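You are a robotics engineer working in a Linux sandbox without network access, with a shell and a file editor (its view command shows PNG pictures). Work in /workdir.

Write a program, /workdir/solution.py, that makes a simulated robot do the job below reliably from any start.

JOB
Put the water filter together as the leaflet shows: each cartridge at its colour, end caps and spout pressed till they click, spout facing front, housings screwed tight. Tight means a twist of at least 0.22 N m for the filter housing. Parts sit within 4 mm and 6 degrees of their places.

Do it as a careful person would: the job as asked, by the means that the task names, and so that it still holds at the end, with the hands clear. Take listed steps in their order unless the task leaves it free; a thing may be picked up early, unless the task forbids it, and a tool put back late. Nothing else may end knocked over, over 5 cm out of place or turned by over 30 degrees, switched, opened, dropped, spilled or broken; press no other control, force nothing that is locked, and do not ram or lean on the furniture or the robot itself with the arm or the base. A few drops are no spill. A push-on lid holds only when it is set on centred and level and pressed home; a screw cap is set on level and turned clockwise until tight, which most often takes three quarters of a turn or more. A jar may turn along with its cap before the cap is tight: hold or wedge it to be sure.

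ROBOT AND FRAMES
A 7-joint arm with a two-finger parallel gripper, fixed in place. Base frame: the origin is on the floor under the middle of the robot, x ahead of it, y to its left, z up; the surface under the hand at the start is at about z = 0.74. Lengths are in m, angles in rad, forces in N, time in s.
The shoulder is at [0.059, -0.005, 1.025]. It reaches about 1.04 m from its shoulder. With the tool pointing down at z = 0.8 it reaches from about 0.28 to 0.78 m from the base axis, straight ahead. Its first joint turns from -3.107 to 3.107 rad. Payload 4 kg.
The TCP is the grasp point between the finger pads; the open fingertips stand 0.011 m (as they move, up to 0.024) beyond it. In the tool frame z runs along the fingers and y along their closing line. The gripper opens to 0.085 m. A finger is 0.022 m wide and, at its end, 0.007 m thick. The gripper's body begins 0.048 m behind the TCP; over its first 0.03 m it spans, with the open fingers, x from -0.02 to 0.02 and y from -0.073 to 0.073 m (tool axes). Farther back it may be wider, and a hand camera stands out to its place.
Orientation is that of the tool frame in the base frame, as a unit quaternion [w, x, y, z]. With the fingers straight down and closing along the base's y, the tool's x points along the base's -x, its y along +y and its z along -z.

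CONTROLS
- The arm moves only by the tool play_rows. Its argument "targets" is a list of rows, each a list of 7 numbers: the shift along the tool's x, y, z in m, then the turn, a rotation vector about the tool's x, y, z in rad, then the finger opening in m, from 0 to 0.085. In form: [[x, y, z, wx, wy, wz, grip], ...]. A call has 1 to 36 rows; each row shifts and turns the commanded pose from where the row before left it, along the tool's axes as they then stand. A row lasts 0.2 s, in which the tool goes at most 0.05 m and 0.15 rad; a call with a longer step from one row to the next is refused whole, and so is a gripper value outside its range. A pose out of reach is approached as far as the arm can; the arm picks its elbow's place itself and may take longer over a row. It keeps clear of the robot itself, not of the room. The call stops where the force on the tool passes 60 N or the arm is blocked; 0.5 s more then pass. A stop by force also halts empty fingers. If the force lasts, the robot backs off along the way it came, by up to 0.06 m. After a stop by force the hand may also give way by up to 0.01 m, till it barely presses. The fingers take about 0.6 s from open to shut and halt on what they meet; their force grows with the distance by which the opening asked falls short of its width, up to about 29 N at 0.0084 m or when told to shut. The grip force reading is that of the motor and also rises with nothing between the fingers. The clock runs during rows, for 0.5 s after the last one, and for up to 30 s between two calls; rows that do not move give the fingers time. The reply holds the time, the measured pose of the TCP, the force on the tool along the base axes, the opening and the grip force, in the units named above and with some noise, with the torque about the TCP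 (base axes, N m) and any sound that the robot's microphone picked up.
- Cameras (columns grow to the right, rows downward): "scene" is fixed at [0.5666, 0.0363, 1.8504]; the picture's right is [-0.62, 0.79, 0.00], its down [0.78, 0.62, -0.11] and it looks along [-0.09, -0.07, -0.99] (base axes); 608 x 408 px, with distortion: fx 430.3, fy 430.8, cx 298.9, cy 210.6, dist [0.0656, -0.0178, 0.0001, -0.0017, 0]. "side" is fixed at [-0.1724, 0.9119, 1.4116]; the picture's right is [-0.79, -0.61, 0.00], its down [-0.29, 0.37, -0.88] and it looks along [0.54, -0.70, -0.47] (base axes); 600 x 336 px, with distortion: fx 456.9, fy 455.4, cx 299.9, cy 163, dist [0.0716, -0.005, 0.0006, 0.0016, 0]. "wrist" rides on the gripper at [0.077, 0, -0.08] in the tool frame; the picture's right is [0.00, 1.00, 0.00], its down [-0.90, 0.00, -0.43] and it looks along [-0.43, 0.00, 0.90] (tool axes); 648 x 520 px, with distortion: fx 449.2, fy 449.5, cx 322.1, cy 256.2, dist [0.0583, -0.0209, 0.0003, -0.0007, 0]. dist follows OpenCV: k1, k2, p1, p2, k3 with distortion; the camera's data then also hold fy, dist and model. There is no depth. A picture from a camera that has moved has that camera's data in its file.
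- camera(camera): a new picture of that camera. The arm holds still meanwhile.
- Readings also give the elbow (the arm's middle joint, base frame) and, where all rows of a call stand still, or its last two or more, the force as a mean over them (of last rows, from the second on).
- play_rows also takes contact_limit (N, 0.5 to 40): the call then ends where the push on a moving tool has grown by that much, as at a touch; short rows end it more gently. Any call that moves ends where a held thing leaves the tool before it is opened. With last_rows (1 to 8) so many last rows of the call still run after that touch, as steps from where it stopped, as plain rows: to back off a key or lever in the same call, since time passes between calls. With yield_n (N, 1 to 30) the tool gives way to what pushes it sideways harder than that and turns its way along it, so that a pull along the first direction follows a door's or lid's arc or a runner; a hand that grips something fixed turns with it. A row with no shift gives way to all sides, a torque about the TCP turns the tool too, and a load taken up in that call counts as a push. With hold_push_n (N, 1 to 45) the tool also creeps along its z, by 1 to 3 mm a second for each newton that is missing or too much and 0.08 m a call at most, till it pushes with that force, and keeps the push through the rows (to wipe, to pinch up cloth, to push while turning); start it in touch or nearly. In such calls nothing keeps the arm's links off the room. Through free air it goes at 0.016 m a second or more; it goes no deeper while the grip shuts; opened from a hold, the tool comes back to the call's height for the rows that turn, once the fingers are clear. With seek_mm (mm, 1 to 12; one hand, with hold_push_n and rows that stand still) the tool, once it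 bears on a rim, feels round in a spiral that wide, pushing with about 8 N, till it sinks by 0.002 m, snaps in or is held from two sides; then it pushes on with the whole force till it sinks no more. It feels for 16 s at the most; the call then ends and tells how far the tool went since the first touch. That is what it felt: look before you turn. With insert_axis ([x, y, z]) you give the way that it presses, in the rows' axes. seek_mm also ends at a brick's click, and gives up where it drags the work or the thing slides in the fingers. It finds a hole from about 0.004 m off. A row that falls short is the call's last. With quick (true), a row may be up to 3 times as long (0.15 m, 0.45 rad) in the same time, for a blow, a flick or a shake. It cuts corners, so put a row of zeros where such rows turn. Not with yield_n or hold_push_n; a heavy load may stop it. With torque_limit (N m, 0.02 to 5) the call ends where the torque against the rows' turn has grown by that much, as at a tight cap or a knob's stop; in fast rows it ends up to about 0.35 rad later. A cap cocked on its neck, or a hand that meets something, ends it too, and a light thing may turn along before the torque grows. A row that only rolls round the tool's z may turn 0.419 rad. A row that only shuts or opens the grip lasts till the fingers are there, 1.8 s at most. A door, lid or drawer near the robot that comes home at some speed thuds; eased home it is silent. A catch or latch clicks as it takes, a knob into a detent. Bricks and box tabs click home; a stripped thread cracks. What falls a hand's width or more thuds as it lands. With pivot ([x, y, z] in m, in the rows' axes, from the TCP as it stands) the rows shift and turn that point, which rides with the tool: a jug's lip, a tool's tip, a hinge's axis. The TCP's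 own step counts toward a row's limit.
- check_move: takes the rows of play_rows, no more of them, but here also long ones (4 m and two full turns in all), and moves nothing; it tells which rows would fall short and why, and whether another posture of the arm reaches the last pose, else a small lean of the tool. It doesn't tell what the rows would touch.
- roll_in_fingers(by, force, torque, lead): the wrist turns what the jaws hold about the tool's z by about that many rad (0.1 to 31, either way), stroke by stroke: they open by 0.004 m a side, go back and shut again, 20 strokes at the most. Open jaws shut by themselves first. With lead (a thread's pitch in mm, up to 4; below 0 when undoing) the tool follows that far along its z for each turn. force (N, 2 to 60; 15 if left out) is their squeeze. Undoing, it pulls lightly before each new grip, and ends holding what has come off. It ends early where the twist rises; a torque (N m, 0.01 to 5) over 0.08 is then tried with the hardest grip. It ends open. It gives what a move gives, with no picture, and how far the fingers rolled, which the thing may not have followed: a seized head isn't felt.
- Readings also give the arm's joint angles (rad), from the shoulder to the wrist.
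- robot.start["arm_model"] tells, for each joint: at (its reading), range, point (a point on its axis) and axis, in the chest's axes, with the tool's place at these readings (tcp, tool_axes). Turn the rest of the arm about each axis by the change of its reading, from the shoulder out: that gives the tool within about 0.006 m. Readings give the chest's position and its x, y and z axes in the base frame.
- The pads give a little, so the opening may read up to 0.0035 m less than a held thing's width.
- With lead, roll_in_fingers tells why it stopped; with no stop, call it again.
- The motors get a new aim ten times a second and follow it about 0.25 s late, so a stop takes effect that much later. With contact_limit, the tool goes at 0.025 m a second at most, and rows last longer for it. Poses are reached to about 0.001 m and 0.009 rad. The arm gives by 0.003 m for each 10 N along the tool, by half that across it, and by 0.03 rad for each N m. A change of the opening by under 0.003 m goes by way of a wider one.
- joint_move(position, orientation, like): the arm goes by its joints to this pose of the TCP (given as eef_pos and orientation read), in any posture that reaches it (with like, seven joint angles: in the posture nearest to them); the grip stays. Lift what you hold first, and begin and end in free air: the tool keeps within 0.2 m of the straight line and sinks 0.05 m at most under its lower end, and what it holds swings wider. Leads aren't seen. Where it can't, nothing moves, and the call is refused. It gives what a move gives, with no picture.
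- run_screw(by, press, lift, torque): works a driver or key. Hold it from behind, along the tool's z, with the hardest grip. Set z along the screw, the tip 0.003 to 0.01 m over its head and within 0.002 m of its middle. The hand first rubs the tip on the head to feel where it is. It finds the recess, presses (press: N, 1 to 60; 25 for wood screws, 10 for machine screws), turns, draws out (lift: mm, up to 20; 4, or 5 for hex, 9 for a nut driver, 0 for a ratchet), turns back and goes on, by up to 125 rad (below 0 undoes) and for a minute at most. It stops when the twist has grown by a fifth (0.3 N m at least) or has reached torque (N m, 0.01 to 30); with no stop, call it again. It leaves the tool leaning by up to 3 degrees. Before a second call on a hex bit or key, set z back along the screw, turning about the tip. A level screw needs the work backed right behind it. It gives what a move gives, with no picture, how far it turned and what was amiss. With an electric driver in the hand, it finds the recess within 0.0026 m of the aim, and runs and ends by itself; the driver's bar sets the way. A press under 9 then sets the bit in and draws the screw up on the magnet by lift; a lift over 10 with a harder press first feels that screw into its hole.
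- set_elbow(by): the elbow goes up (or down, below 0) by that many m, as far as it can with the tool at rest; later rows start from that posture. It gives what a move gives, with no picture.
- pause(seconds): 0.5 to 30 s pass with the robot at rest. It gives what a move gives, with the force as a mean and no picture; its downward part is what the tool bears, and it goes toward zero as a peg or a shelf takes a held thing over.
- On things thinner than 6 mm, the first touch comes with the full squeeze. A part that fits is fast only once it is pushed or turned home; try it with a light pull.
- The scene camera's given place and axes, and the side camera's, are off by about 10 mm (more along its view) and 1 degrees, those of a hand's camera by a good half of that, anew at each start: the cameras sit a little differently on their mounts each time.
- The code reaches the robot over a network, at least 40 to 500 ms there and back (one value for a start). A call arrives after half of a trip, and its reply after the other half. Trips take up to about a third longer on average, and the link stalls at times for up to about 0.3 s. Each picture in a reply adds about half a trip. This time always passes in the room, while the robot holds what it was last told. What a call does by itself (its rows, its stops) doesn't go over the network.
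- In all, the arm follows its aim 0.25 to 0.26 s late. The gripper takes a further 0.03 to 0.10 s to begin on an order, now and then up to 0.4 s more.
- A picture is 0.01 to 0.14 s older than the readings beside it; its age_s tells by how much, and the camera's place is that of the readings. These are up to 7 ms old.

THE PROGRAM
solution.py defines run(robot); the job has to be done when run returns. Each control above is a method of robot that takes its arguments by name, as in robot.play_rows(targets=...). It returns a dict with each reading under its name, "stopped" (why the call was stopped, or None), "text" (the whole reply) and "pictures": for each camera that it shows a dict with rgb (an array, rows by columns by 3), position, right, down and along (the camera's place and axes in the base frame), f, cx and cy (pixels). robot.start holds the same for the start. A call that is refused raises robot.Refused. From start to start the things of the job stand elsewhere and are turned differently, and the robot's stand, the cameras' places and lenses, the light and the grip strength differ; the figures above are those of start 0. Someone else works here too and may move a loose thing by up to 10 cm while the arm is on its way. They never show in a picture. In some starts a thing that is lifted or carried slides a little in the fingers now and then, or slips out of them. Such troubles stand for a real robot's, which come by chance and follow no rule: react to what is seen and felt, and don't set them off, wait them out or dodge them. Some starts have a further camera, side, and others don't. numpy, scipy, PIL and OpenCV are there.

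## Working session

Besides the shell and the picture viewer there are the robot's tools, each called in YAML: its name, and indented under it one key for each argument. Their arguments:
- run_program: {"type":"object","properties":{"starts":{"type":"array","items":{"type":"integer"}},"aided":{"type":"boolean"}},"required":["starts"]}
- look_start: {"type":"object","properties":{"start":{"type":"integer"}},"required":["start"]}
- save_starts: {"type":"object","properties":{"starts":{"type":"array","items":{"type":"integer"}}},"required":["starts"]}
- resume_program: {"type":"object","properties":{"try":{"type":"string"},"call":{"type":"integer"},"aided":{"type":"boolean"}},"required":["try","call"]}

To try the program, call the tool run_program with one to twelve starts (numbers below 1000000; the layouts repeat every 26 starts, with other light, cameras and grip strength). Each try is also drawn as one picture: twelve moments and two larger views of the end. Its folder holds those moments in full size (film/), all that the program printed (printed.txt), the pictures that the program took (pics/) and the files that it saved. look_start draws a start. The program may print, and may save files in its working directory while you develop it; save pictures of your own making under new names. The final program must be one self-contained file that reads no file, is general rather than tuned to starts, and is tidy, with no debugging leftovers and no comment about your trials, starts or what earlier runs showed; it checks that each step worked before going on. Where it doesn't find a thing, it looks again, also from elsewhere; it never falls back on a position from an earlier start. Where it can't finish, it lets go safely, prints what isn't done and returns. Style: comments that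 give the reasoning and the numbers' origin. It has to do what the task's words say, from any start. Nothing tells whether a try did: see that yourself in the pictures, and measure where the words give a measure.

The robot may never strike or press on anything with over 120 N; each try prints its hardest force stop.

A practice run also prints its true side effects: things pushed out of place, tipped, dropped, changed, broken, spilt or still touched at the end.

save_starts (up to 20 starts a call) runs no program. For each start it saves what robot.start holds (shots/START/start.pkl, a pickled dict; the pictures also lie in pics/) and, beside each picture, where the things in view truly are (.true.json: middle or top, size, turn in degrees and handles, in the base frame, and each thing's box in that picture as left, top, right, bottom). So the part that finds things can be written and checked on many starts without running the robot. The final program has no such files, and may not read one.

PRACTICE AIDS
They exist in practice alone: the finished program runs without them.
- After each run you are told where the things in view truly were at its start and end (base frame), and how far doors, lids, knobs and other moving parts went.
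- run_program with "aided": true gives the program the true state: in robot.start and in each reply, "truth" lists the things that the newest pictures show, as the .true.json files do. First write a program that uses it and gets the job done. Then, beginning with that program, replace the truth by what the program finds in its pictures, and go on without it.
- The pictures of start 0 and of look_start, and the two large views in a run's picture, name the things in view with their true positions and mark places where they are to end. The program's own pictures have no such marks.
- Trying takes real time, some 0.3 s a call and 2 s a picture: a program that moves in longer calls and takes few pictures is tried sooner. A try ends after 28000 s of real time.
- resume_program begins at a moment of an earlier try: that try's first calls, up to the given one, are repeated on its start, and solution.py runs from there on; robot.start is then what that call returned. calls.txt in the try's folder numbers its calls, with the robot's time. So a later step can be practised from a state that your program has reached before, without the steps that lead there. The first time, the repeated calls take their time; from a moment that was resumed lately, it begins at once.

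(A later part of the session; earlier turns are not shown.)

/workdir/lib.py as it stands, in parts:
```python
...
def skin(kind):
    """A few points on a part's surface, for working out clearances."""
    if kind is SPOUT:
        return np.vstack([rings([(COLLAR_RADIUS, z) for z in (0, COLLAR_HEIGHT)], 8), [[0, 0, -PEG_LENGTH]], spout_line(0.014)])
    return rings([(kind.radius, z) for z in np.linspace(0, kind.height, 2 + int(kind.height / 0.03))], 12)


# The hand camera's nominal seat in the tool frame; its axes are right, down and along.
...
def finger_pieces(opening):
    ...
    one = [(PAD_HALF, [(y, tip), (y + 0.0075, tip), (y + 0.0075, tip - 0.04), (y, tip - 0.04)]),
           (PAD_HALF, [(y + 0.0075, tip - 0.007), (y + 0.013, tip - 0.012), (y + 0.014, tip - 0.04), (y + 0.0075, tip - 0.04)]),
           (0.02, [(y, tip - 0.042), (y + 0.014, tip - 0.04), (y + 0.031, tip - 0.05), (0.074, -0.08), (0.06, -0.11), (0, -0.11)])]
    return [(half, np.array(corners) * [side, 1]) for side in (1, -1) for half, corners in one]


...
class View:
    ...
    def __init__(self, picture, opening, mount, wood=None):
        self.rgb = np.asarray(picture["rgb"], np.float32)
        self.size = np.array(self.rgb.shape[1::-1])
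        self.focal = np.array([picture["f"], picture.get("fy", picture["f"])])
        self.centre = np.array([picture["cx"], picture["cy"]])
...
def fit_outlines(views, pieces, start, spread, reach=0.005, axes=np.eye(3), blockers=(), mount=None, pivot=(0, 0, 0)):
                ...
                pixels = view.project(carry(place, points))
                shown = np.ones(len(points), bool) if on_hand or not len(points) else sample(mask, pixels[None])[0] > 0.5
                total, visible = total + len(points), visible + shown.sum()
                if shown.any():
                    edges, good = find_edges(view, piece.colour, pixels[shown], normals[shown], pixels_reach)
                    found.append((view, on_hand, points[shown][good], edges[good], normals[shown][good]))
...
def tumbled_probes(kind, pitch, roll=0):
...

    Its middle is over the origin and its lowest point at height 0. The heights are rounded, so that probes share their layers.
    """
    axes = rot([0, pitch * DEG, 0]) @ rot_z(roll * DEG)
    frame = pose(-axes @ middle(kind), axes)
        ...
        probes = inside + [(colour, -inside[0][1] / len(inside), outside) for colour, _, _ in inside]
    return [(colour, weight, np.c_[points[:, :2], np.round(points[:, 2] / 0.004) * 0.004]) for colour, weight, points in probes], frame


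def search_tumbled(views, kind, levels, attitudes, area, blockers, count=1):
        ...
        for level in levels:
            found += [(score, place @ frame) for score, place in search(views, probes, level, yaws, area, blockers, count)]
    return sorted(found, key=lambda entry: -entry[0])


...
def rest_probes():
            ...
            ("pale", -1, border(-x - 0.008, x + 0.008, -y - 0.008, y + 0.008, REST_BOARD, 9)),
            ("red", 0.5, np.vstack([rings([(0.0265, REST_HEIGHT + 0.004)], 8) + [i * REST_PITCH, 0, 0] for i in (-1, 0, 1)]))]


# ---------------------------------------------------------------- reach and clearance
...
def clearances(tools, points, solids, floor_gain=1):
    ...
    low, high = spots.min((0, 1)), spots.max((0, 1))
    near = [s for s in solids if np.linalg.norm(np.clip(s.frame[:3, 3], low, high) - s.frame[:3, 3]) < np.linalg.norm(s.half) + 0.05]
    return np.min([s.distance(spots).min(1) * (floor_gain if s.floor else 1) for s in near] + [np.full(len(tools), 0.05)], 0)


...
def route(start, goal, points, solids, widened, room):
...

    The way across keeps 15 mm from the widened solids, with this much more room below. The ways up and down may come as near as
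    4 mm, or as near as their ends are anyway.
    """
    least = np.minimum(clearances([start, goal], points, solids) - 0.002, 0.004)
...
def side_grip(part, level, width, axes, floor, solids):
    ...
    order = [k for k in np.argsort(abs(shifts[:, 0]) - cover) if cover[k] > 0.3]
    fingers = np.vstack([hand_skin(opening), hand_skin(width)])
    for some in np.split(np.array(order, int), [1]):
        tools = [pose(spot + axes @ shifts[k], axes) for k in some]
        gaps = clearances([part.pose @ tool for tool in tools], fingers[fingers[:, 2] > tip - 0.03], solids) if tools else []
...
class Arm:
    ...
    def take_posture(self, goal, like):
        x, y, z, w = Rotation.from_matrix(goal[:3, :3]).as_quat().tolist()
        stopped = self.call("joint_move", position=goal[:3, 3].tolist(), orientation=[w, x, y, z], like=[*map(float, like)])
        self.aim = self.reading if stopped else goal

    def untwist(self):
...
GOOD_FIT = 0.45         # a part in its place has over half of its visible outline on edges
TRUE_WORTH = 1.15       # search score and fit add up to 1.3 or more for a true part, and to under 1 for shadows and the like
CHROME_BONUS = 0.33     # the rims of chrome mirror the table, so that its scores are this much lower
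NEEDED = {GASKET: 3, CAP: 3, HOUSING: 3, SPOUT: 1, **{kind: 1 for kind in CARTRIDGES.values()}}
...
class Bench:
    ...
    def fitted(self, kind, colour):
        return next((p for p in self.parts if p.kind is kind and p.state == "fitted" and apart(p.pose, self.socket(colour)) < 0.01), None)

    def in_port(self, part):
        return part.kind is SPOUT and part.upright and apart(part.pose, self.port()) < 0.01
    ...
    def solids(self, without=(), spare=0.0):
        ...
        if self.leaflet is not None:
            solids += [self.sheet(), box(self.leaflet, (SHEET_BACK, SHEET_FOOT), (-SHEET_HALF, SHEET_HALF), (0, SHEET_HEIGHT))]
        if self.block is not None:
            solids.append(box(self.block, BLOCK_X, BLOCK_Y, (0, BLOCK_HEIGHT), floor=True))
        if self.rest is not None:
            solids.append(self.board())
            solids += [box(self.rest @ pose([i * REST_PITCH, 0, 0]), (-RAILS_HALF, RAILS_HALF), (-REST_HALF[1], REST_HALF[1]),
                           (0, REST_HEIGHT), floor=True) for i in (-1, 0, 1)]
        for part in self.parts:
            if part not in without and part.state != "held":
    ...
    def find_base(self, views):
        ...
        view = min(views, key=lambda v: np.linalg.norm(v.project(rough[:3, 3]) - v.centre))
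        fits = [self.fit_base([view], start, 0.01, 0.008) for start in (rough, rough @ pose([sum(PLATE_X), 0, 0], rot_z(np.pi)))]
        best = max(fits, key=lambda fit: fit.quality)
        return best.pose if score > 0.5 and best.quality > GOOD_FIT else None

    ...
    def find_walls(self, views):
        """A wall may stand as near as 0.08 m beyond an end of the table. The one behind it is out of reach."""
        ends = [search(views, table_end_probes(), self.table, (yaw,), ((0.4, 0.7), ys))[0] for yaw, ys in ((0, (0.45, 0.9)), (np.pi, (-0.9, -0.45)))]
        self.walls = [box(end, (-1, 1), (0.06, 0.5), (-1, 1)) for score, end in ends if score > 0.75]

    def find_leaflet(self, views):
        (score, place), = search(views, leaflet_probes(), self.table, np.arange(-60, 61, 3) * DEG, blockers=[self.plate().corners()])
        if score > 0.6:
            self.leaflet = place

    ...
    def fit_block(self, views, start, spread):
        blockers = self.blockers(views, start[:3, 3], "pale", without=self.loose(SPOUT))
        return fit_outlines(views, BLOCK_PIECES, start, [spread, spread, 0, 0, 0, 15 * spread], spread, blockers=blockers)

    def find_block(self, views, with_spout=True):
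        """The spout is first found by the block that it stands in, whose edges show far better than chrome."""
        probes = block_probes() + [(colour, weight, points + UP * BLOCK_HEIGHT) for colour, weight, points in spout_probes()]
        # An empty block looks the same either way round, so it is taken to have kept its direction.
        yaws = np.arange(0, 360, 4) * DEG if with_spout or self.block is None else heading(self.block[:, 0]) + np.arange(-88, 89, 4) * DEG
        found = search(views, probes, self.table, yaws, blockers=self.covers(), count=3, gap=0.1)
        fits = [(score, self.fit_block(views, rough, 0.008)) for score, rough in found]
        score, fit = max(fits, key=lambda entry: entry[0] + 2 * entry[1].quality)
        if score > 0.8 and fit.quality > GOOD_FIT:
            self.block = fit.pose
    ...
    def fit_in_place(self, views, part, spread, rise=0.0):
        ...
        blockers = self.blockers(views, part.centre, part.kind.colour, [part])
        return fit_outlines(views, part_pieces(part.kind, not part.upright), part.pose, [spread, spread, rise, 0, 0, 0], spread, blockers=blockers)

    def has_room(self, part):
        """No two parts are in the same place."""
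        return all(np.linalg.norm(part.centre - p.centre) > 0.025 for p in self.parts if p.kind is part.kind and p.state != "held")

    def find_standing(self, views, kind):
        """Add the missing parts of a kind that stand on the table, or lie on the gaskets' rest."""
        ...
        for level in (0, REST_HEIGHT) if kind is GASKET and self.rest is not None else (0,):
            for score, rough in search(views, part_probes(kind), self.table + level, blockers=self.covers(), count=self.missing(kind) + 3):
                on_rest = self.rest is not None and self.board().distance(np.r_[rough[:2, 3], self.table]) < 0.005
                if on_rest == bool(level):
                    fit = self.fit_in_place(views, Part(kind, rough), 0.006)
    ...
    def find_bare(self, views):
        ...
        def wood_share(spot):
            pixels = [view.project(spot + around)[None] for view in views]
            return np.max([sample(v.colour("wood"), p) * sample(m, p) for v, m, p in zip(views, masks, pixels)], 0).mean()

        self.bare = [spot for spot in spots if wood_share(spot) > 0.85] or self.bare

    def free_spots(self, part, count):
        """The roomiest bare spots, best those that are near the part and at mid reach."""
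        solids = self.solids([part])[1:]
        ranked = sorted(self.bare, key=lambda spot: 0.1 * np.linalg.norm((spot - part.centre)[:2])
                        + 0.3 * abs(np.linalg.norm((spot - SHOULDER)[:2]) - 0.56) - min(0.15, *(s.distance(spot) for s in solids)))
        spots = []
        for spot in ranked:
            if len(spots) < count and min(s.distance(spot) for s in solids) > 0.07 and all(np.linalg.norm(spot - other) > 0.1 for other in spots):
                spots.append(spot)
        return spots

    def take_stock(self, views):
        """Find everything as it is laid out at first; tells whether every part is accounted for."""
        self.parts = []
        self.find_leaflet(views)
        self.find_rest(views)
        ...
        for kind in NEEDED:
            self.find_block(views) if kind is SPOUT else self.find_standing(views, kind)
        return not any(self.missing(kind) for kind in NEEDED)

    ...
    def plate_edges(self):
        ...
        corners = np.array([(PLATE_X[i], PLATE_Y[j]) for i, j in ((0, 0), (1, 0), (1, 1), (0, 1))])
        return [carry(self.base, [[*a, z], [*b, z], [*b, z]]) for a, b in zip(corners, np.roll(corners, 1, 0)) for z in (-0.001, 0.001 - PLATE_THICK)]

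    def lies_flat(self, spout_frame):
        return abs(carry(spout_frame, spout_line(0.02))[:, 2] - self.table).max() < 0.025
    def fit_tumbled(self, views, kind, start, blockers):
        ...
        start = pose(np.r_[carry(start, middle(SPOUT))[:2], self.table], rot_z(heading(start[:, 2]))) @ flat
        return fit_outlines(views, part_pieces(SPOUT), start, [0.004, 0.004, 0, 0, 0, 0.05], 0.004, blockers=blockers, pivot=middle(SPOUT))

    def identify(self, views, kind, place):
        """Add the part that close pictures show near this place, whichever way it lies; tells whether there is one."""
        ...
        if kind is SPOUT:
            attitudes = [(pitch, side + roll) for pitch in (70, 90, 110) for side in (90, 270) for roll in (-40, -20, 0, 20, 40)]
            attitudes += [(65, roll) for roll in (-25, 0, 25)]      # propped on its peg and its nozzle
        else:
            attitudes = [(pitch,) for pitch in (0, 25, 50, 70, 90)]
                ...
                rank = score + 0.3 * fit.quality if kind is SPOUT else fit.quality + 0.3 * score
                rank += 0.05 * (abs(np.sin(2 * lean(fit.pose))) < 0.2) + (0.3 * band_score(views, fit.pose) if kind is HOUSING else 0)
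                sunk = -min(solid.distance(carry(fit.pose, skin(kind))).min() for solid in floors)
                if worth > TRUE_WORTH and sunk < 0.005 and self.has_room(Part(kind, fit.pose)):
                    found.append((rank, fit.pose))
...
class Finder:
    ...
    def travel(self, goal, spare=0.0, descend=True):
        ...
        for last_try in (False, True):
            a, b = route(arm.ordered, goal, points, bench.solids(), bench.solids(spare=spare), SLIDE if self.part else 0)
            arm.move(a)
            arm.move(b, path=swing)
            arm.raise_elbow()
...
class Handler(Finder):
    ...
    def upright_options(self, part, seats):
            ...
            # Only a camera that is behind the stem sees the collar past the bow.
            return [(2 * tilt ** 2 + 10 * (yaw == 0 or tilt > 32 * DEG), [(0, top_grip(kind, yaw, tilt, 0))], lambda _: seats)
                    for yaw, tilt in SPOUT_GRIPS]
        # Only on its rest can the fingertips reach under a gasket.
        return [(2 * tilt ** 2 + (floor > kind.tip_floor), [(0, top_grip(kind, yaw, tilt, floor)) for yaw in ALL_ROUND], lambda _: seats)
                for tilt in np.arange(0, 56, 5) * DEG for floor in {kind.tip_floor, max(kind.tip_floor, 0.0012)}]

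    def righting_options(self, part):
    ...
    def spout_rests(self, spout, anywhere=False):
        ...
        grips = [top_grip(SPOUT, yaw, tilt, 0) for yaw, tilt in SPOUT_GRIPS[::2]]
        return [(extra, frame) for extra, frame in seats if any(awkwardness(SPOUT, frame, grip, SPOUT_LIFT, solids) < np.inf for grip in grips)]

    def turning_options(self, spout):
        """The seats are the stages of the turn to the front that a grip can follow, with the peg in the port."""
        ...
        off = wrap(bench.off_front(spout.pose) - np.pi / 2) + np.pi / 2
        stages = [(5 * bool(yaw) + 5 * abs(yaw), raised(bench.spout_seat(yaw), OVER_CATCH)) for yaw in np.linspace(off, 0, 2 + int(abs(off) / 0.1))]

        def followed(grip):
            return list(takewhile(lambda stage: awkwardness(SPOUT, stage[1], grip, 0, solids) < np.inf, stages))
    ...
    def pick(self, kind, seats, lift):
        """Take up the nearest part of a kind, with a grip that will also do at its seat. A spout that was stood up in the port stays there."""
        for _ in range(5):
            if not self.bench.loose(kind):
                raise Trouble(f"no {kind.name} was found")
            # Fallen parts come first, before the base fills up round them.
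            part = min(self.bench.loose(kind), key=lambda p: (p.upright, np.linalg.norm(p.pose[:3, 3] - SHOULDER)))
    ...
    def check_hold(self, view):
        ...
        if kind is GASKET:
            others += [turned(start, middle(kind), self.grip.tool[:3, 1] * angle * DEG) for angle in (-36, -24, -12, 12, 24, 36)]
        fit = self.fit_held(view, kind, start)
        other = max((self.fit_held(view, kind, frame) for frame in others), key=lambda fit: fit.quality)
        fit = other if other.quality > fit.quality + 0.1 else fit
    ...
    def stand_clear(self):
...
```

```bash
cd /workdir; cp lib.py lib_before.py; cat > e4.py <<'EOF'
import glob
R={}
def r(f,n,text,count=1): R.setdefault(f,[]).append((n,count,text.strip('\n')))
r('b',91,'''
        return np.vstack([rings([(COLLAR_RADIUS, z) for z in (0, COLLAR_HEIGHT)], 8),
                          [[0, 0, -PEG_LENGTH]], spout_line(0.014)])''')
r('b',109,'''
           (PAD_HALF, [(y + 0.0075, tip - 0.007), (y + 0.013, tip - 0.012), (y + 0.014, tip - 0.04),
                       (y + 0.0075, tip - 0.04)]),''')
r('b',110,'''
           (0.02, [(y, tip - 0.042), (y + 0.014, tip - 0.04), (y + 0.031, tip - 0.05),
                   (0.074, -0.08), (0.06, -0.11), (0, -0.11)])]''')
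r('c',74,'''
            detail = cv2.GaussianBlur(shade, (0, 0), 0.7) - cv2.GaussianBlur(shade, (0, 0), 2.5)
            streaks = cv2.GaussianBlur(abs(detail), (0, 0), 1.5)''')
r('c',168,'''
    least = 0.05 if colour in ("dark", "any") else 0.1
    return pixels + offset[:, None] * normals, drop[np.arange(len(best)), best] > least''')
r('c',195,'''
        moved = pose(carry(start, pivot) + axes @ step[:3], rot(axes @ step[3:6]) @ start[:3, :3])
        return moved @ inverse(pose(pivot)), step[6:]''')
r('c',214,'''
                shown = np.ones(len(points), bool)
                if len(points) and not on_hand:
                    shown = sample(mask, pixels[None])[0] > 0.5''')
r('c',232,'''
    corners = (PAD_HALF, 0.03), (PAD_HALF, 0.0033), (PAD_HALF - 0.0029, 0)
    pad = np.vstack([lattice([-x, x], ys, [tip - z]) for x, z in corners])''')
r('c',251,'''
        foot = Piece("any", rings(HOUSING_FOOT + kind.profile[-1:]), (-np.inf, HOUSING_FOOT[-1][1] + 0.001))
        return [outline, top, foot]''')
r('c',338,'''
    Its middle is over the origin and its lowest point at height 0. The heights are rounded, so that probes
    share their layers.''')
r('c',357,'''
    return [(colour, weight, np.c_[points[:, :2], np.round(points[:, 2] / 0.004) * 0.004])
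            for colour, weight, points in probes], frame''')
r('c',367,'''
            found += [(score, place @ frame)
                      for score, place in search(views, probes, level, yaws, area, blockers, count)]''')
r('c',372,'''
    """How well a housing's wall is blue and clear where it should be: its top band is 10 mm wider than its foot's."""''')
r('c',435,'''
            ("red", 0.5, np.vstack([rings([(0.0265, REST_HEIGHT + 0.004)], 8) + [i * REST_PITCH, 0, 0]
                                    for i in (-1, 0, 1)]))]''')
r('d',46,'''
    near = [s for s in solids
            if np.linalg.norm(np.clip(s.frame[:3, 3], low, high) - s.frame[:3, 3]) < np.linalg.norm(s.half) + 0.05]''')
r('d',47,'''
    gaps = [s.distance(spots).min(1) * (floor_gain if s.floor else 1) for s in near]
    return np.min(gaps + [np.full(len(tools), 0.05)], 0)''')
r('d',133,'''
    The way across keeps 15 mm from the widened solids, with this much more room below. The ways up and down
    may come as near as 4 mm, or as near as their ends are anyway.''',2)
r('d',148,'''
    """The tool pose from which the hand camera looks at a point, or aside of it; yaw counts from its bearing."""''')
r('d',184,'''
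    tool = raised(tool, max(0, floor - tip_level(tool, kind.grip_width)))
    return Grip(tool, kind.grip_width, min(kind.grip_width + 0.02, OPEN))''')
r('d',201,'''
        gaps = clearances([part.pose @ tool for tool in tools], tips, solids) if tools else []''')
r('d',198,'''
    fingers = np.vstack([hand_skin(opening), hand_skin(width)])
    tips = fingers[fingers[:, 2] > tip - 0.03]''')
r('e',66,'''
            rows = [np.r_[step[:3, 3], rotvec(step[:3, :3]), self.opening].tolist() for step in steps]''')
r('e',121,'''
        stopped = self.call("joint_move", position=goal[:3, 3].tolist(), orientation=[w, x, y, z],
                            like=[*map(float, like)])''')
r('e',130,'''
        # A flipped wrist would swing too far for one move, so it is first set in line with the forearm and rolled.''')
r('f',6,'''
TRUE_WORTH = 1.15       # search score and fit add up to 1.3 or more for a true part, and to under 1 for shadows''')
r('f',62,'''
        """The spout in the port, turned from the front. At the end of the arm's reach it leans in, within its play."""''')
r('f',79,'''
        height = part.pose[2, 3] - seat[2, 3]
        return belongs and part.upright and apart(part.pose, seat) < 0.004 and -0.003 < height < spare''')
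r('f',82,'''
        return next((p for p in self.parts
                     if p.kind is kind and p.state == "fitted" and apart(p.pose, self.socket(colour)) < 0.01), None)''')
r('f',116,'''
            solids += [self.sheet(),
                       box(self.leaflet, (SHEET_BACK, SHEET_FOOT), (-SHEET_HALF, SHEET_HALF), (0, SHEET_HEIGHT))]''')
r('f',121,'''
            solids += [box(self.rest @ pose([i * REST_PITCH, 0, 0]), (-RAILS_HALF, RAILS_HALF),
                           (-REST_HALF[1], REST_HALF[1]), (0, REST_HEIGHT), floor=True) for i in (-1, 0, 1)]''',2)
r('f',145,'''
        rise = spread if mount is not None else 0
        return fit_outlines(views, base_pieces(empty), start, [spread, spread, rise, 0, 0, 5 * spread],''')
r('f',168,'''
        fits = [self.fit_base([view], start, 0.01, 0.008)
                for start in (rough, rough @ pose([sum(PLATE_X), 0, 0], rot_z(np.pi)))]''')
r('f',180,'''
        ends = [search(views, table_end_probes(), self.table, (yaw,), ((0.4, 0.7), ys))[0]
                for yaw, ys in ((0, (0.45, 0.9)), (np.pi, (-0.9, -0.45)))]''')
r('f',184,'''
        (score, place), = search(views, leaflet_probes(), self.table, np.arange(-60, 61, 3) * DEG,
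                                 blockers=[self.plate().corners()])''')
r('f',195,'''
        return fit_outlines(views, BLOCK_PIECES, start, [spread, spread, 0, 0, 0, 15 * spread], spread,
                            blockers=blockers)''')
r('f',199,'''
        probes = block_probes() + [(colour, weight, points + UP * BLOCK_HEIGHT)
                                   for colour, weight, points in spout_probes()]
        yaws = np.arange(0, 360, 4) * DEG
        if not with_spout and self.block is not None:
            # An empty block looks the same either way round, so it is taken to have kept its direction.
            yaws = heading(self.block[:, 0]) + np.arange(-88, 89, 4) * DEG''',3)
r('f',226,'''
        return fit_outlines(views, part_pieces(part.kind, not part.upright), part.pose,
                            [spread, spread, rise, 0, 0, 0], spread, blockers=blockers)''')
r('f',230,'''
        return all(np.linalg.norm(part.centre - p.centre) > 0.025
                   for p in self.parts if p.kind is part.kind and p.state != "held")''')
r('f',236,'''
            for score, rough in search(views, part_probes(kind), self.table + level, blockers=self.covers(),
                                       count=self.missing(kind) + 3):''')
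r('f',242,'''
            free = all(apart(place, p.pose) > 0.8 * (kind.radius + p.kind.radius) for p in self.parts)
            if worth > TRUE_WORTH and self.missing(kind) and free:''')
r('f',254,'''
            return np.max([sample(v.colour("wood"), p) * sample(m, p)
                           for v, m, p in zip(views, masks, pixels)], 0).mean()''')
r('f',260,'''
        solids = self.solids([part])[1:]

        def room(spot):
            return min(0.15, *(solid.distance(spot) for solid in solids))

        def cost(spot):
            out = np.linalg.norm((spot - SHOULDER)[:2])
            return 0.1 * np.linalg.norm((spot - part.centre)[:2]) + 0.3 * abs(out - 0.56) - room(spot)

        spots = []
        for spot in sorted(self.bare, key=cost):
            if len(spots) < count and room(spot) > 0.07 and all(np.linalg.norm(spot - other) > 0.1 for other in spots):''',6)
r('f',280,'''
        """Fit a loose part near where it was last seen; gives the fit, and corrects its place if that is good."""''')
r('f',300,'''
        base = [solid.corners() for solid in (self.plate(), *self.necks())]
        off_base = [view.clear(base) for view in views]
        hues = np.concatenate([view.colour("warmth")[(view.colour("white") > 0.9) & (off == 0)]
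                               for view, off in zip(views, off_base)])
        base_hue = np.percentile(hues, 35) if len(hues) else 0''',2)
r('f',303,'''
            warmer = cv2.GaussianBlur(view.colour("warmth"), (0, 0), 1.5) - base_hue''')
r('f',311,'''
        colourless = kind.colour in ("white", "black", "chrome")
        blockers = self.covers()[1:] + self.bodies(p for p in self.parts if colourless or p.kind.colour == kind.colour)''')
r('f',313,'''
        levels, places = self.table + np.array([0, PLATE_THICK / 2, PLATE_THICK]), []
        for score, frame in search_tumbled(views, kind, levels, attitudes, area, blockers, 3):''',2)
r('f',316,'''
            new = all(np.linalg.norm(part.centre - place) > 0.06 for place in places)
            if score > 0.25 and self.has_room(part) and new:''')
r('f',318,'''
        # Chrome on white and white on white hardly show from afar, so the spot of the loss gets a look in any case.''')
r('f',324,'''
        return [carry(self.base, [[*a, z], [*b, z], [*b, z]])
                for a, b in zip(corners, np.roll(corners, 1, 0)) for z in (-0.001, 0.001 - PLATE_THICK)]''')
r('f',332,'''
            spread = [0.006] * 3 + [0.2, 0.2, 0.2 * (kind is SPOUT)]
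            fit = fit_outlines(views, part_pieces(kind, True), start, spread, 0.006,''')
r('f',339,'''
        return fit_outlines(views, part_pieces(SPOUT), start, [0.004, 0.004, 0, 0, 0, 0.05], 0.004,
                            blockers=blockers, pivot=middle(SPOUT))''')
r('f',345,'''
            attitudes = [(pitch, side + roll)
                         for pitch in (70, 90, 110) for side in (90, 270) for roll in (-40, -20, 0, 20, 40)]''')
r('f',352,'''
        hidden = blockers + self.plate_edges() * (kind is SPOUT)
        for score, frame in search_tumbled(views, kind, self.table + np.array(levels), attitudes, area, hidden):''')
r('f',362,'''
                rank += 0.05 * (abs(np.sin(2 * lean(fit.pose))) < 0.2)
                rank += 0.3 * band_score(views, fit.pose) if kind is HOUSING else 0''')
r('g',30,'''
            a, b = route(arm.ordered, goal, points, bench.solids(), bench.solids(spare=spare),
                         SLIDE if self.part else 0)''')
r('g',153,'''
                least_seen, least_quality = (0.15, GOOD_FIT) if part is target else (0.6, 0.3)
                if fit.seen > least_seen and fit.quality < least_quality:''')
r('h',21,'''
    height = lowest(kind, down) + 0.008 * (kind in (GASKET, SPOUT))
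    resting = pose(UP * height - axes @ middle(kind) * [1, 1, 0], axes)''')
r('h',43,'''
        stack = [p for p in self.bench.parts if p.state == "fitted" and apart(p.pose, frame) < 0.02]
        return self.bench.solids([part] + stack)''')
r('h',48,'''
        costs = [(extra + awkwardness(part.kind, frame, grip, lift, solids, slack), frame) for extra, frame in seats]
        return min(costs, key=lambda option: option[0])''',2)
r('h',52,'''
        """The grip that suits both ends of the way best, and its seats. Each option offers only its easiest grip."""''')
r('h',76,'''
            return [(2 * tilt ** 2 + 10 * (yaw == 0 or tilt > 32 * DEG),
                     [(0, top_grip(kind, yaw, tilt, 0))], lambda _: seats)''')
r('h',79,'''
        return [(2 * tilt ** 2 + (floor > kind.tip_floor),
                 [(0, top_grip(kind, yaw, tilt, floor)) for yaw in ALL_ROUND], lambda _: seats)''')
r('h',83,'''
        """A fallen part is gripped across its axis; the hand leans one way to take it and the other to stand it up.''')
r('h',122,'''
        """Where the spout can stand unlatched and be taken anew: in the port, bow off the housings, or in the block."""''')
r('h',129,'''
        return [(extra, frame) for extra, frame in seats
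                if any(awkwardness(SPOUT, frame, grip, SPOUT_LIFT, solids) < np.inf for grip in grips)]''')
r('h',136,'''
        stages = [(5 * bool(yaw) + 5 * abs(yaw), raised(bench.spout_seat(yaw), OVER_CATCH))
                  for yaw in np.linspace(off, 0, 2 + int(abs(off) / 0.1))]''')
r('h',146,'''
        """Take up the nearest part of a kind, with a grip that will also do at its seat.

        A fallen part is stood up first. A spout that has been stood up in the port stays there.
        """''')
r('h',153,'''
            options = self.upright_options(part, seats) if upright else self.righting_options(part)
            grip, goals = self.choose_grip(part, options, lift)''')
r('h',229,'''
        """Flat pads keep a cylinder's attitude, and its weight only slides it down. A thin ring is free every way."""''')
r('h',246,'''
            others += [turned(start, middle(kind), self.grip.tool[:3, 1] * angle * DEG)
                       for angle in (-36, -24, -12, 12, 24, 36)]''')
r('h',267,'''
            spots = np.array([stand[:3, 3], collar + 0.04 * sight, collar + 0.08 * sight])
            if min(solid.distance(spots).min() for solid in solids) > 0.025:''')
r('h',287,'''
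        fits = [fit_outlines([view], [COLLAR_TOP], turned(start, spot, [0, angle * DEG, 0]), [0, 0, 0, 0.015, 0.03, 0],
                             0.003, start[:3, :3], pivot=spot) for angle in np.r_[0, -12:12.1:1.5]]''',2)
r('h',300,'''
            on_base = [(extra, base @ inverse(first) @ seat) for extra, seat in seats]
            cost, frame = self.best_release(self.part, on_base, self.grip, lift)''')
r('h',363,'''
        tool, width = self.grip.tool, self.grip.width
        seats = [(extra, raised(frame, max(0, self.bench.table - tip_level(frame @ tool, width))))
                 for extra, frame in seats]''')
r('h',388,'''
        """Stand the spout in a hole; lower() goes 4 mm further than it is told. Held by the bow, it may swing past."""''')
r('h',407,'''
        """Go straight up, which frees open fingers and a held part alike. What holds against a light pull is left."""''')
r('h',420,'''
        low = tip_level(arm.tool, arm.width)
        if self.part:
            low = carry(arm.tool @ self.held, skin(self.part.kind))[:, 2].min()''')
r('i',33,'''
        # The fingertips reach 5 mm or more under the ring, so it is let go over the plate, but well down on the neck.''')
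r('i',53,'''
        """A snap takes about 4 N; a part that stays silent gets 10 N. Tells whether there is one click more."""''')
r('i',61,'''

        def clicked(height):
            return self.arm.clicks > before or height < entry - 0.0035 and self.press_till_click(before)

        self.lower(frame, entry, clicked)'''.replace('\n\n        def','\n#BLANK\n        def',1))
r('i',92,'''
        """Take the housing anew, upright and on its axis, and turn it down till the twist has stopped it twice."""''')
r('i',121,'''
        Where no grip serves both at the block and facing front, it is set in the port facing another way,
        taken anew and turned.''')
r('i',130,'''
                    raise Trouble(f"the spout has clicked in {bench.off_front(spout.pose) / DEG:.0f} degrees off front")''')
r('i',199,'''
    for name, step in (("gasket", job.fit_gasket), ("cartridge", job.fit_cartridge),
                       ("end cap", job.fit_cap), ("housing", job.fit_housing)):''')
for f,es in R.items():
    p=glob.glob(f'src/{f}_*.py')[0]; L=open(p).read().split('\n')
    for n,c,t in sorted(es,reverse=True): L[n-1:n-1+c]=t.replace('#BLANK','').split('\n')
    open(p,'w').write('\n'.join(L))
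EOF
python3 e4.py; python3 - <<'E'
from sub import *
sub(C,"        self.size = np.array(self.rgb.shape[1::-1])\n","")
sub(I,"""            self.turn_in_port(spout) if spout.state == "loose" and bench.in_port(spout) else self.carry_to_port(spout)
""","""            if spout.state == "loose" and bench.in_port(spout):
                self.turn_in_port(spout)
            else:
                self.carry_to_port(spout)
""")
sub(F,"""            self.find_block(views) if kind is SPOUT else self.find_standing(views, kind)
""","""            if kind is SPOUT:
                self.find_block(views)
            else:
                self.find_standing(views, kind)
""")
E
./build.sh; python3 unused.py; awk 'length>120{print FILENAME":"FNR":"$0}' src/*.py; python3 - <<'E'
import ast,difflib
def norm(f):
    t=ast.parse(open(f).read())
    for n in ast.walk(t):
        if isinstance(n,(ast.FunctionDef,ast.ClassDef)) and ast.get_docstring(n): n.body=n.body[1:]
    return ast.unparse(t).split('\n')
for l in difflib.unified_diff(norm('lib_before.py'),norm('lib.py'),n=0,lineterm=''):
    if not l.startswith('@@'): print(l[0]+l[1:].strip()[:200])
E
```

```text
unused def run
2332 {100: 244, 120: 0, 130: 0, 140: 0, 150: 0}
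---
+++
-self.size = np.array(self.rgb.shape[1::-1])
-streaks = cv2.GaussianBlur(abs(cv2.GaussianBlur(shade, (0, 0), 0.7) - cv2.GaussianBlur(shade, (0, 0), 2.5)), (0, 0), 1.5)
+detail = cv2.GaussianBlur(shade, (0, 0), 0.7) - cv2.GaussianBlur(shade, (0, 0), 2.5)
+streaks = cv2.GaussianBlur(abs(detail), (0, 0), 1.5)
-return (pixels + offset[:, None] * normals, drop[np.arange(len(best)), best] > (0.05 if colour in ('dark', 'any') else 0.1))
+least = 0.05 if colour in ('dark', 'any') else 0.1
+return (pixels + offset[:, None] * normals, drop[np.arange(len(best)), best] > least)
-return (pose(carry(start, pivot) + axes @ step[:3], rot(axes @ step[3:6]) @ start[:3, :3]) @ inverse(pose(pivot)), step[6:])
+moved = pose(carry(start, pivot) + axes @ step[:3], rot(axes @ step[3:6]) @ start[:3, :3])
+return (moved @ inverse(pose(pivot)), step[6:])
-shown = np.ones(len(points), bool) if on_hand or not len(points) else sample(mask, pixels[None])[0] > 0.5
+shown = np.ones(len(points), bool)
+if len(points) and (not on_hand):
+shown = sample(mask, pixels[None])[0] > 0.5
-pad = np.vstack([lattice([-x, x], ys, [tip - z]) for x, z in ((PAD_HALF, 0.03), (PAD_HALF, 0.0033), (PAD_HALF - 0.0029, 0))])
+corners = ((PAD_HALF, 0.03), (PAD_HALF, 0.0033), (PAD_HALF - 0.0029, 0))
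+pad = np.vstack([lattice([-x, x], ys, [tip - z]) for x, z in corners])
-return [outline, top, Piece('any', rings(HOUSING_FOOT + kind.profile[-1:]), (-np.inf, HOUSING_FOOT[-1][1] + 0.001))]
+foot = Piece('any', rings(HOUSING_FOOT + kind.profile[-1:]), (-np.inf, HOUSING_FOOT[-1][1] + 0.001))
+return [outline, top, foot]
-return np.min([s.distance(spots).min(1) * (floor_gain if s.floor else 1) for s in near] + [np.full(len(tools), 0.05)], 0)
+gaps = [s.distance(spots).min(1) * (floor_gain if s.floor else 1) for s in near]
+return np.min(gaps + [np.full(len(tools), 0.05)], 0)
-return Grip(raised(tool, max(0, floor - tip_level(tool, kind.grip_width))), kind.grip_width, min(kind.grip_width + 0.02, OPEN))
+tool = raised(tool, max(0, floor - tip_level(tool, kind.grip_width)))
+return Grip(tool, kind.grip_width, min(kind.grip_width + 0.02, OPEN))
+tips = fingers[fingers[:, 2] > tip - 0.03]
-gaps = clearances([part.pose @ tool for tool in tools], fingers[fingers[:, 2] > tip - 0.03], solids) if tools else []
+gaps = clearances([part.pose @ tool for tool in tools], tips, solids) if tools else []
-rows = [[*map(float, step[:3, 3]), *map(float, rotvec(step[:3, :3])), float(self.opening)] for step in steps]
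+rows = [np.r_[step[:3, 3], rotvec(step[:3, :3]), self.opening].tolist() for step in steps]
-return belongs and part.upright and (apart(part.pose, seat) < 0.004) and (-0.003 < part.pose[2, 3] - seat[2, 3] < spare)
+height = part.pose[2, 3] - seat[2, 3]
+return belongs and part.upright and (apart(part.pose, seat) < 0.004) and (-0.003 < height < spare)
-return fit_outlines(views, base_pieces(empty), start, [spread, spread, spread if mount is not None else 0, 0, 0, 5 * spread], reach, blockers=self.bodies(self.parts), mount=mount)
+rise = spread if mount is not None else 0
+return fit_outlines(views, base_pieces(empty), start, [spread, spread, rise, 0, 0, 5 * spread], reach, blockers=self.bodies(self.parts), mount=mount)
-yaws = np.arange(0, 360, 4) * DEG if with_spout or self.block is None else heading(self.block[:, 0]) + np.arange(-88, 89, 4) * DEG
+yaws = np.arange(0, 360, 4) * DEG
+if not with_spout and self.block is not None:
+yaws = heading(self.block[:, 0]) + np.arange(-88, 89, 4) * DEG
-if worth > TRUE_WORTH and self.missing(kind) and all((apart(place, p.pose) > 0.8 * (kind.radius + p.kind.radius) for p in self.parts)):
+free = all((apart(place, p.pose) > 0.8 * (kind.radius + p.kind.radius) for p in self.parts))
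+if worth > TRUE_WORTH and self.missing(kind) and free:
-ranked = sorted(self.bare, key=lambda spot: 0.1 * np.linalg.norm((spot - part.centre)[:2]) + 0.3 * abs(np.linalg.norm((spot - SHOULDER)[:2]) - 0.56) - min(0.15, *(s.distance(spot) for s in solids)))
+
+def room(spot):
+return min(0.15, *(solid.distance(spot) for solid in solids))
+
+def cost(spot):
+out = np.linalg.norm((spot - SHOULDER)[:2])
+return 0.1 * np.linalg.norm((spot - part.centre)[:2]) + 0.3 * abs(out - 0.56) - room(spot)
-for spot in ranked:
-if len(spots) < count and min((s.distance(spot) for s in solids)) > 0.07 and all((np.linalg.norm(spot - other) > 0.1 for other in spots)):
+for spot in sorted(self.bare, key=cost):
+if len(spots) < count and room(spot) > 0.07 and all((np.linalg.norm(spot - other) > 0.1 for other in spots)):
-self.find_block(views) if kind is SPOUT else self.find_standing(views, kind)
+if kind is SPOUT:
+self.find_block(views)
+else:
+self.find_standing(views, kind)
-off_base = [view.clear([self.plate().corners(), *(solid.corners() for solid in self.necks())]) for view in views]
+base = [solid.corners() for solid in (self.plate(), *self.necks())]
+off_base = [view.clear(base) for view in views]
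+base_hue = np.percentile(hues, 35) if len(hues) else 0
-warmer = cv2.GaussianBlur(view.colour('warmth'), (0, 0), 1.5) - (np.percentile(hues, 35) if len(hues) else 0)
+warmer = cv2.GaussianBlur(view.colour('warmth'), (0, 0), 1.5) - base_hue
-blockers = self.covers()[1:] + self.bodies((p for p in self.parts if p.kind.colour == kind.colour or kind.colour in ('white', 'black', 'chrome')))
+colourless = kind.colour in ('white', 'black', 'chrome')
+blockers = self.covers()[1:] + self.bodies((p for p in self.parts if colourless or p.kind.colour == kind.colour))
-places = []
-for score, frame in search_tumbled(views, kind, self.table + np.array([0, PLATE_THICK / 2, PLATE_THICK]), attitudes, area, blockers, 3):
+levels, places = (self.table + np.array([0, PLATE_THICK / 2, PLATE_THICK]), [])
+for score, frame in search_tumbled(views, kind, levels, attitudes, area, blockers, 3):
-if score > 0.25 and self.has_room(part) and all((np.linalg.norm(part.centre - place) > 0.06 for place in places)):
+new = all((np.linalg.norm(part.centre - place) > 0.06 for place in places))
+if score > 0.25 and self.has_room(part) and new:
-fit = fit_outlines(views, part_pieces(kind, True), start, [0.006] * 3 + [0.2, 0.2, 0.2 * (kind is SPOUT)], 0.006, start[:3, :3], blockers, pivot=middle(kind))
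+spread = [0.006] * 3 + [0.2, 0.2, 0.2 * (kind is SPOUT)]
+fit = fit_outlines(views, part_pieces(kind, True), start, spread, 0.006, start[:3, :3], blockers, pivot=middle(kind))
-for score, frame in search_tumbled(views, kind, self.table + np.array(levels), attitudes, area, blockers + self.plate_edges() * (kind is SPOUT)):
+hidden = blockers + self.plate_edges() * (kind is SPOUT)
+for score, frame in search_tumbled(views, kind, self.table + np.array(levels), attitudes, area, hidden):
-rank += 0.05 * (abs(np.sin(2 * lean(fit.pose))) < 0.2) + (0.3 * band_score(views, fit.pose) if kind is HOUSING else 0)
+rank += 0.05 * (abs(np.sin(2 * lean(fit.pose))) < 0.2)
+rank += 0.3 * band_score(views, fit.pose) if kind is HOUSING else 0
-if fit.seen > 0.15 and fit.quality < GOOD_FIT if part is target else fit.seen > 0.6 and fit.quality < 0.3:
+least_seen, least_quality = (0.15, GOOD_FIT) if part is target else (0.6, 0.3)
+if fit.seen > least_seen and fit.quality < least_quality:
-resting = pose(UP * (lowest(kind, down) + 0.008 * (kind in (GASKET, SPOUT))) - axes @ middle(kind) * [1, 1, 0], axes)
+height = lowest(kind, down) + 0.008 * (kind in (GASKET, SPOUT))
+resting = pose(UP * height - axes @ middle(kind) * [1, 1, 0], axes)
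-return self.bench.solids([part] + [p for p in self.bench.parts if p.state == 'fitted' and apart(p.pose, frame) < 0.02])
+stack = [p for p in self.bench.parts if p.state == 'fitted' and apart(p.pose, frame) < 0.02]
+return self.bench.solids([part] + stack)
-return min(((extra + awkwardness(part.kind, frame, grip, lift, solids, slack), frame) for extra, frame in seats), key=lambda option: option[0])
+costs = [(extra + awkwardness(part.kind, frame, grip, lift, solids, slack), frame) for extra, frame in seats]
+return min(costs, key=lambda option: option[0])
-grip, goals = self.choose_grip(part, self.upright_options(part, seats) if upright else self.righting_options(part), lift)
+options = self.upright_options(part, seats) if upright else self.righting_options(part)
+grip, goals = self.choose_grip(part, options, lift)
-if min((s.distance(np.array([stand[:3, 3], collar + 0.04 * sight, collar + 0.08 * sight])).min() for s in solids)) > 0.025:
+spots = np.array([stand[:3, 3], collar + 0.04 * sight, collar + 0.08 * sight])
+if min((solid.distance(spots).min() for solid in solids)) > 0.025:
-cost, frame = self.best_release(self.part, [(extra, base @ inverse(first) @ seat) for extra, seat in seats], self.grip, lift)
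+on_base = [(extra, base @ inverse(first) @ seat) for extra, seat in seats]
+cost, frame = self.best_release(self.part, on_base, self.grip, lift)
-seats = [(extra, raised(frame, max(0, self.bench.table - tip_level(frame @ self.grip.tool, self.grip.width)))) for extra, frame in seats]
+tool, width = (self.grip.tool, self.grip.width)
+seats = [(extra, raised(frame, max(0, self.bench.table - tip_level(frame @ tool, width)))) for extra, frame in seats]
-low = tip_level(arm.tool, arm.width) if self.part is None else carry(arm.tool @ self.held, skin(self.part.kind))[:, 2].min()
+low = tip_level(arm.tool, arm.width)
+if self.part:
+low = carry(arm.tool @ self.held, skin(self.part.kind))[:, 2].min()
-self.lower(frame, entry, lambda height: self.arm.clicks > before or (height < entry - 0.0035 and self.press_till_click(before)))
+
+def clicked(height):
+return self.arm.clicks > before or (height < entry - 0.0035 and self.press_till_click(before))
+self.lower(frame, entry, clicked)
-raise Trouble(f'the spout has clicked in {bench.off_front(spout.pose) / DEG:.0f} degrees off the front')
+raise Trouble(f'the spout has clicked in {bench.off_front(spout.pose) / DEG:.0f} degrees off front')
-self.turn_in_port(spout) if spout.state == 'loose' and bench.in_port(spout) else self.carry_to_port(spout)
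+if spout.state == 'loose' and bench.in_port(spout):
+self.turn_in_port(spout)
+else:
+self.carry_to_port(spout)
```

```bash
cd /workdir; ./build.sh; cp solution.py final_v1.py; cp -r src src_031
```

```text
(no output)
```

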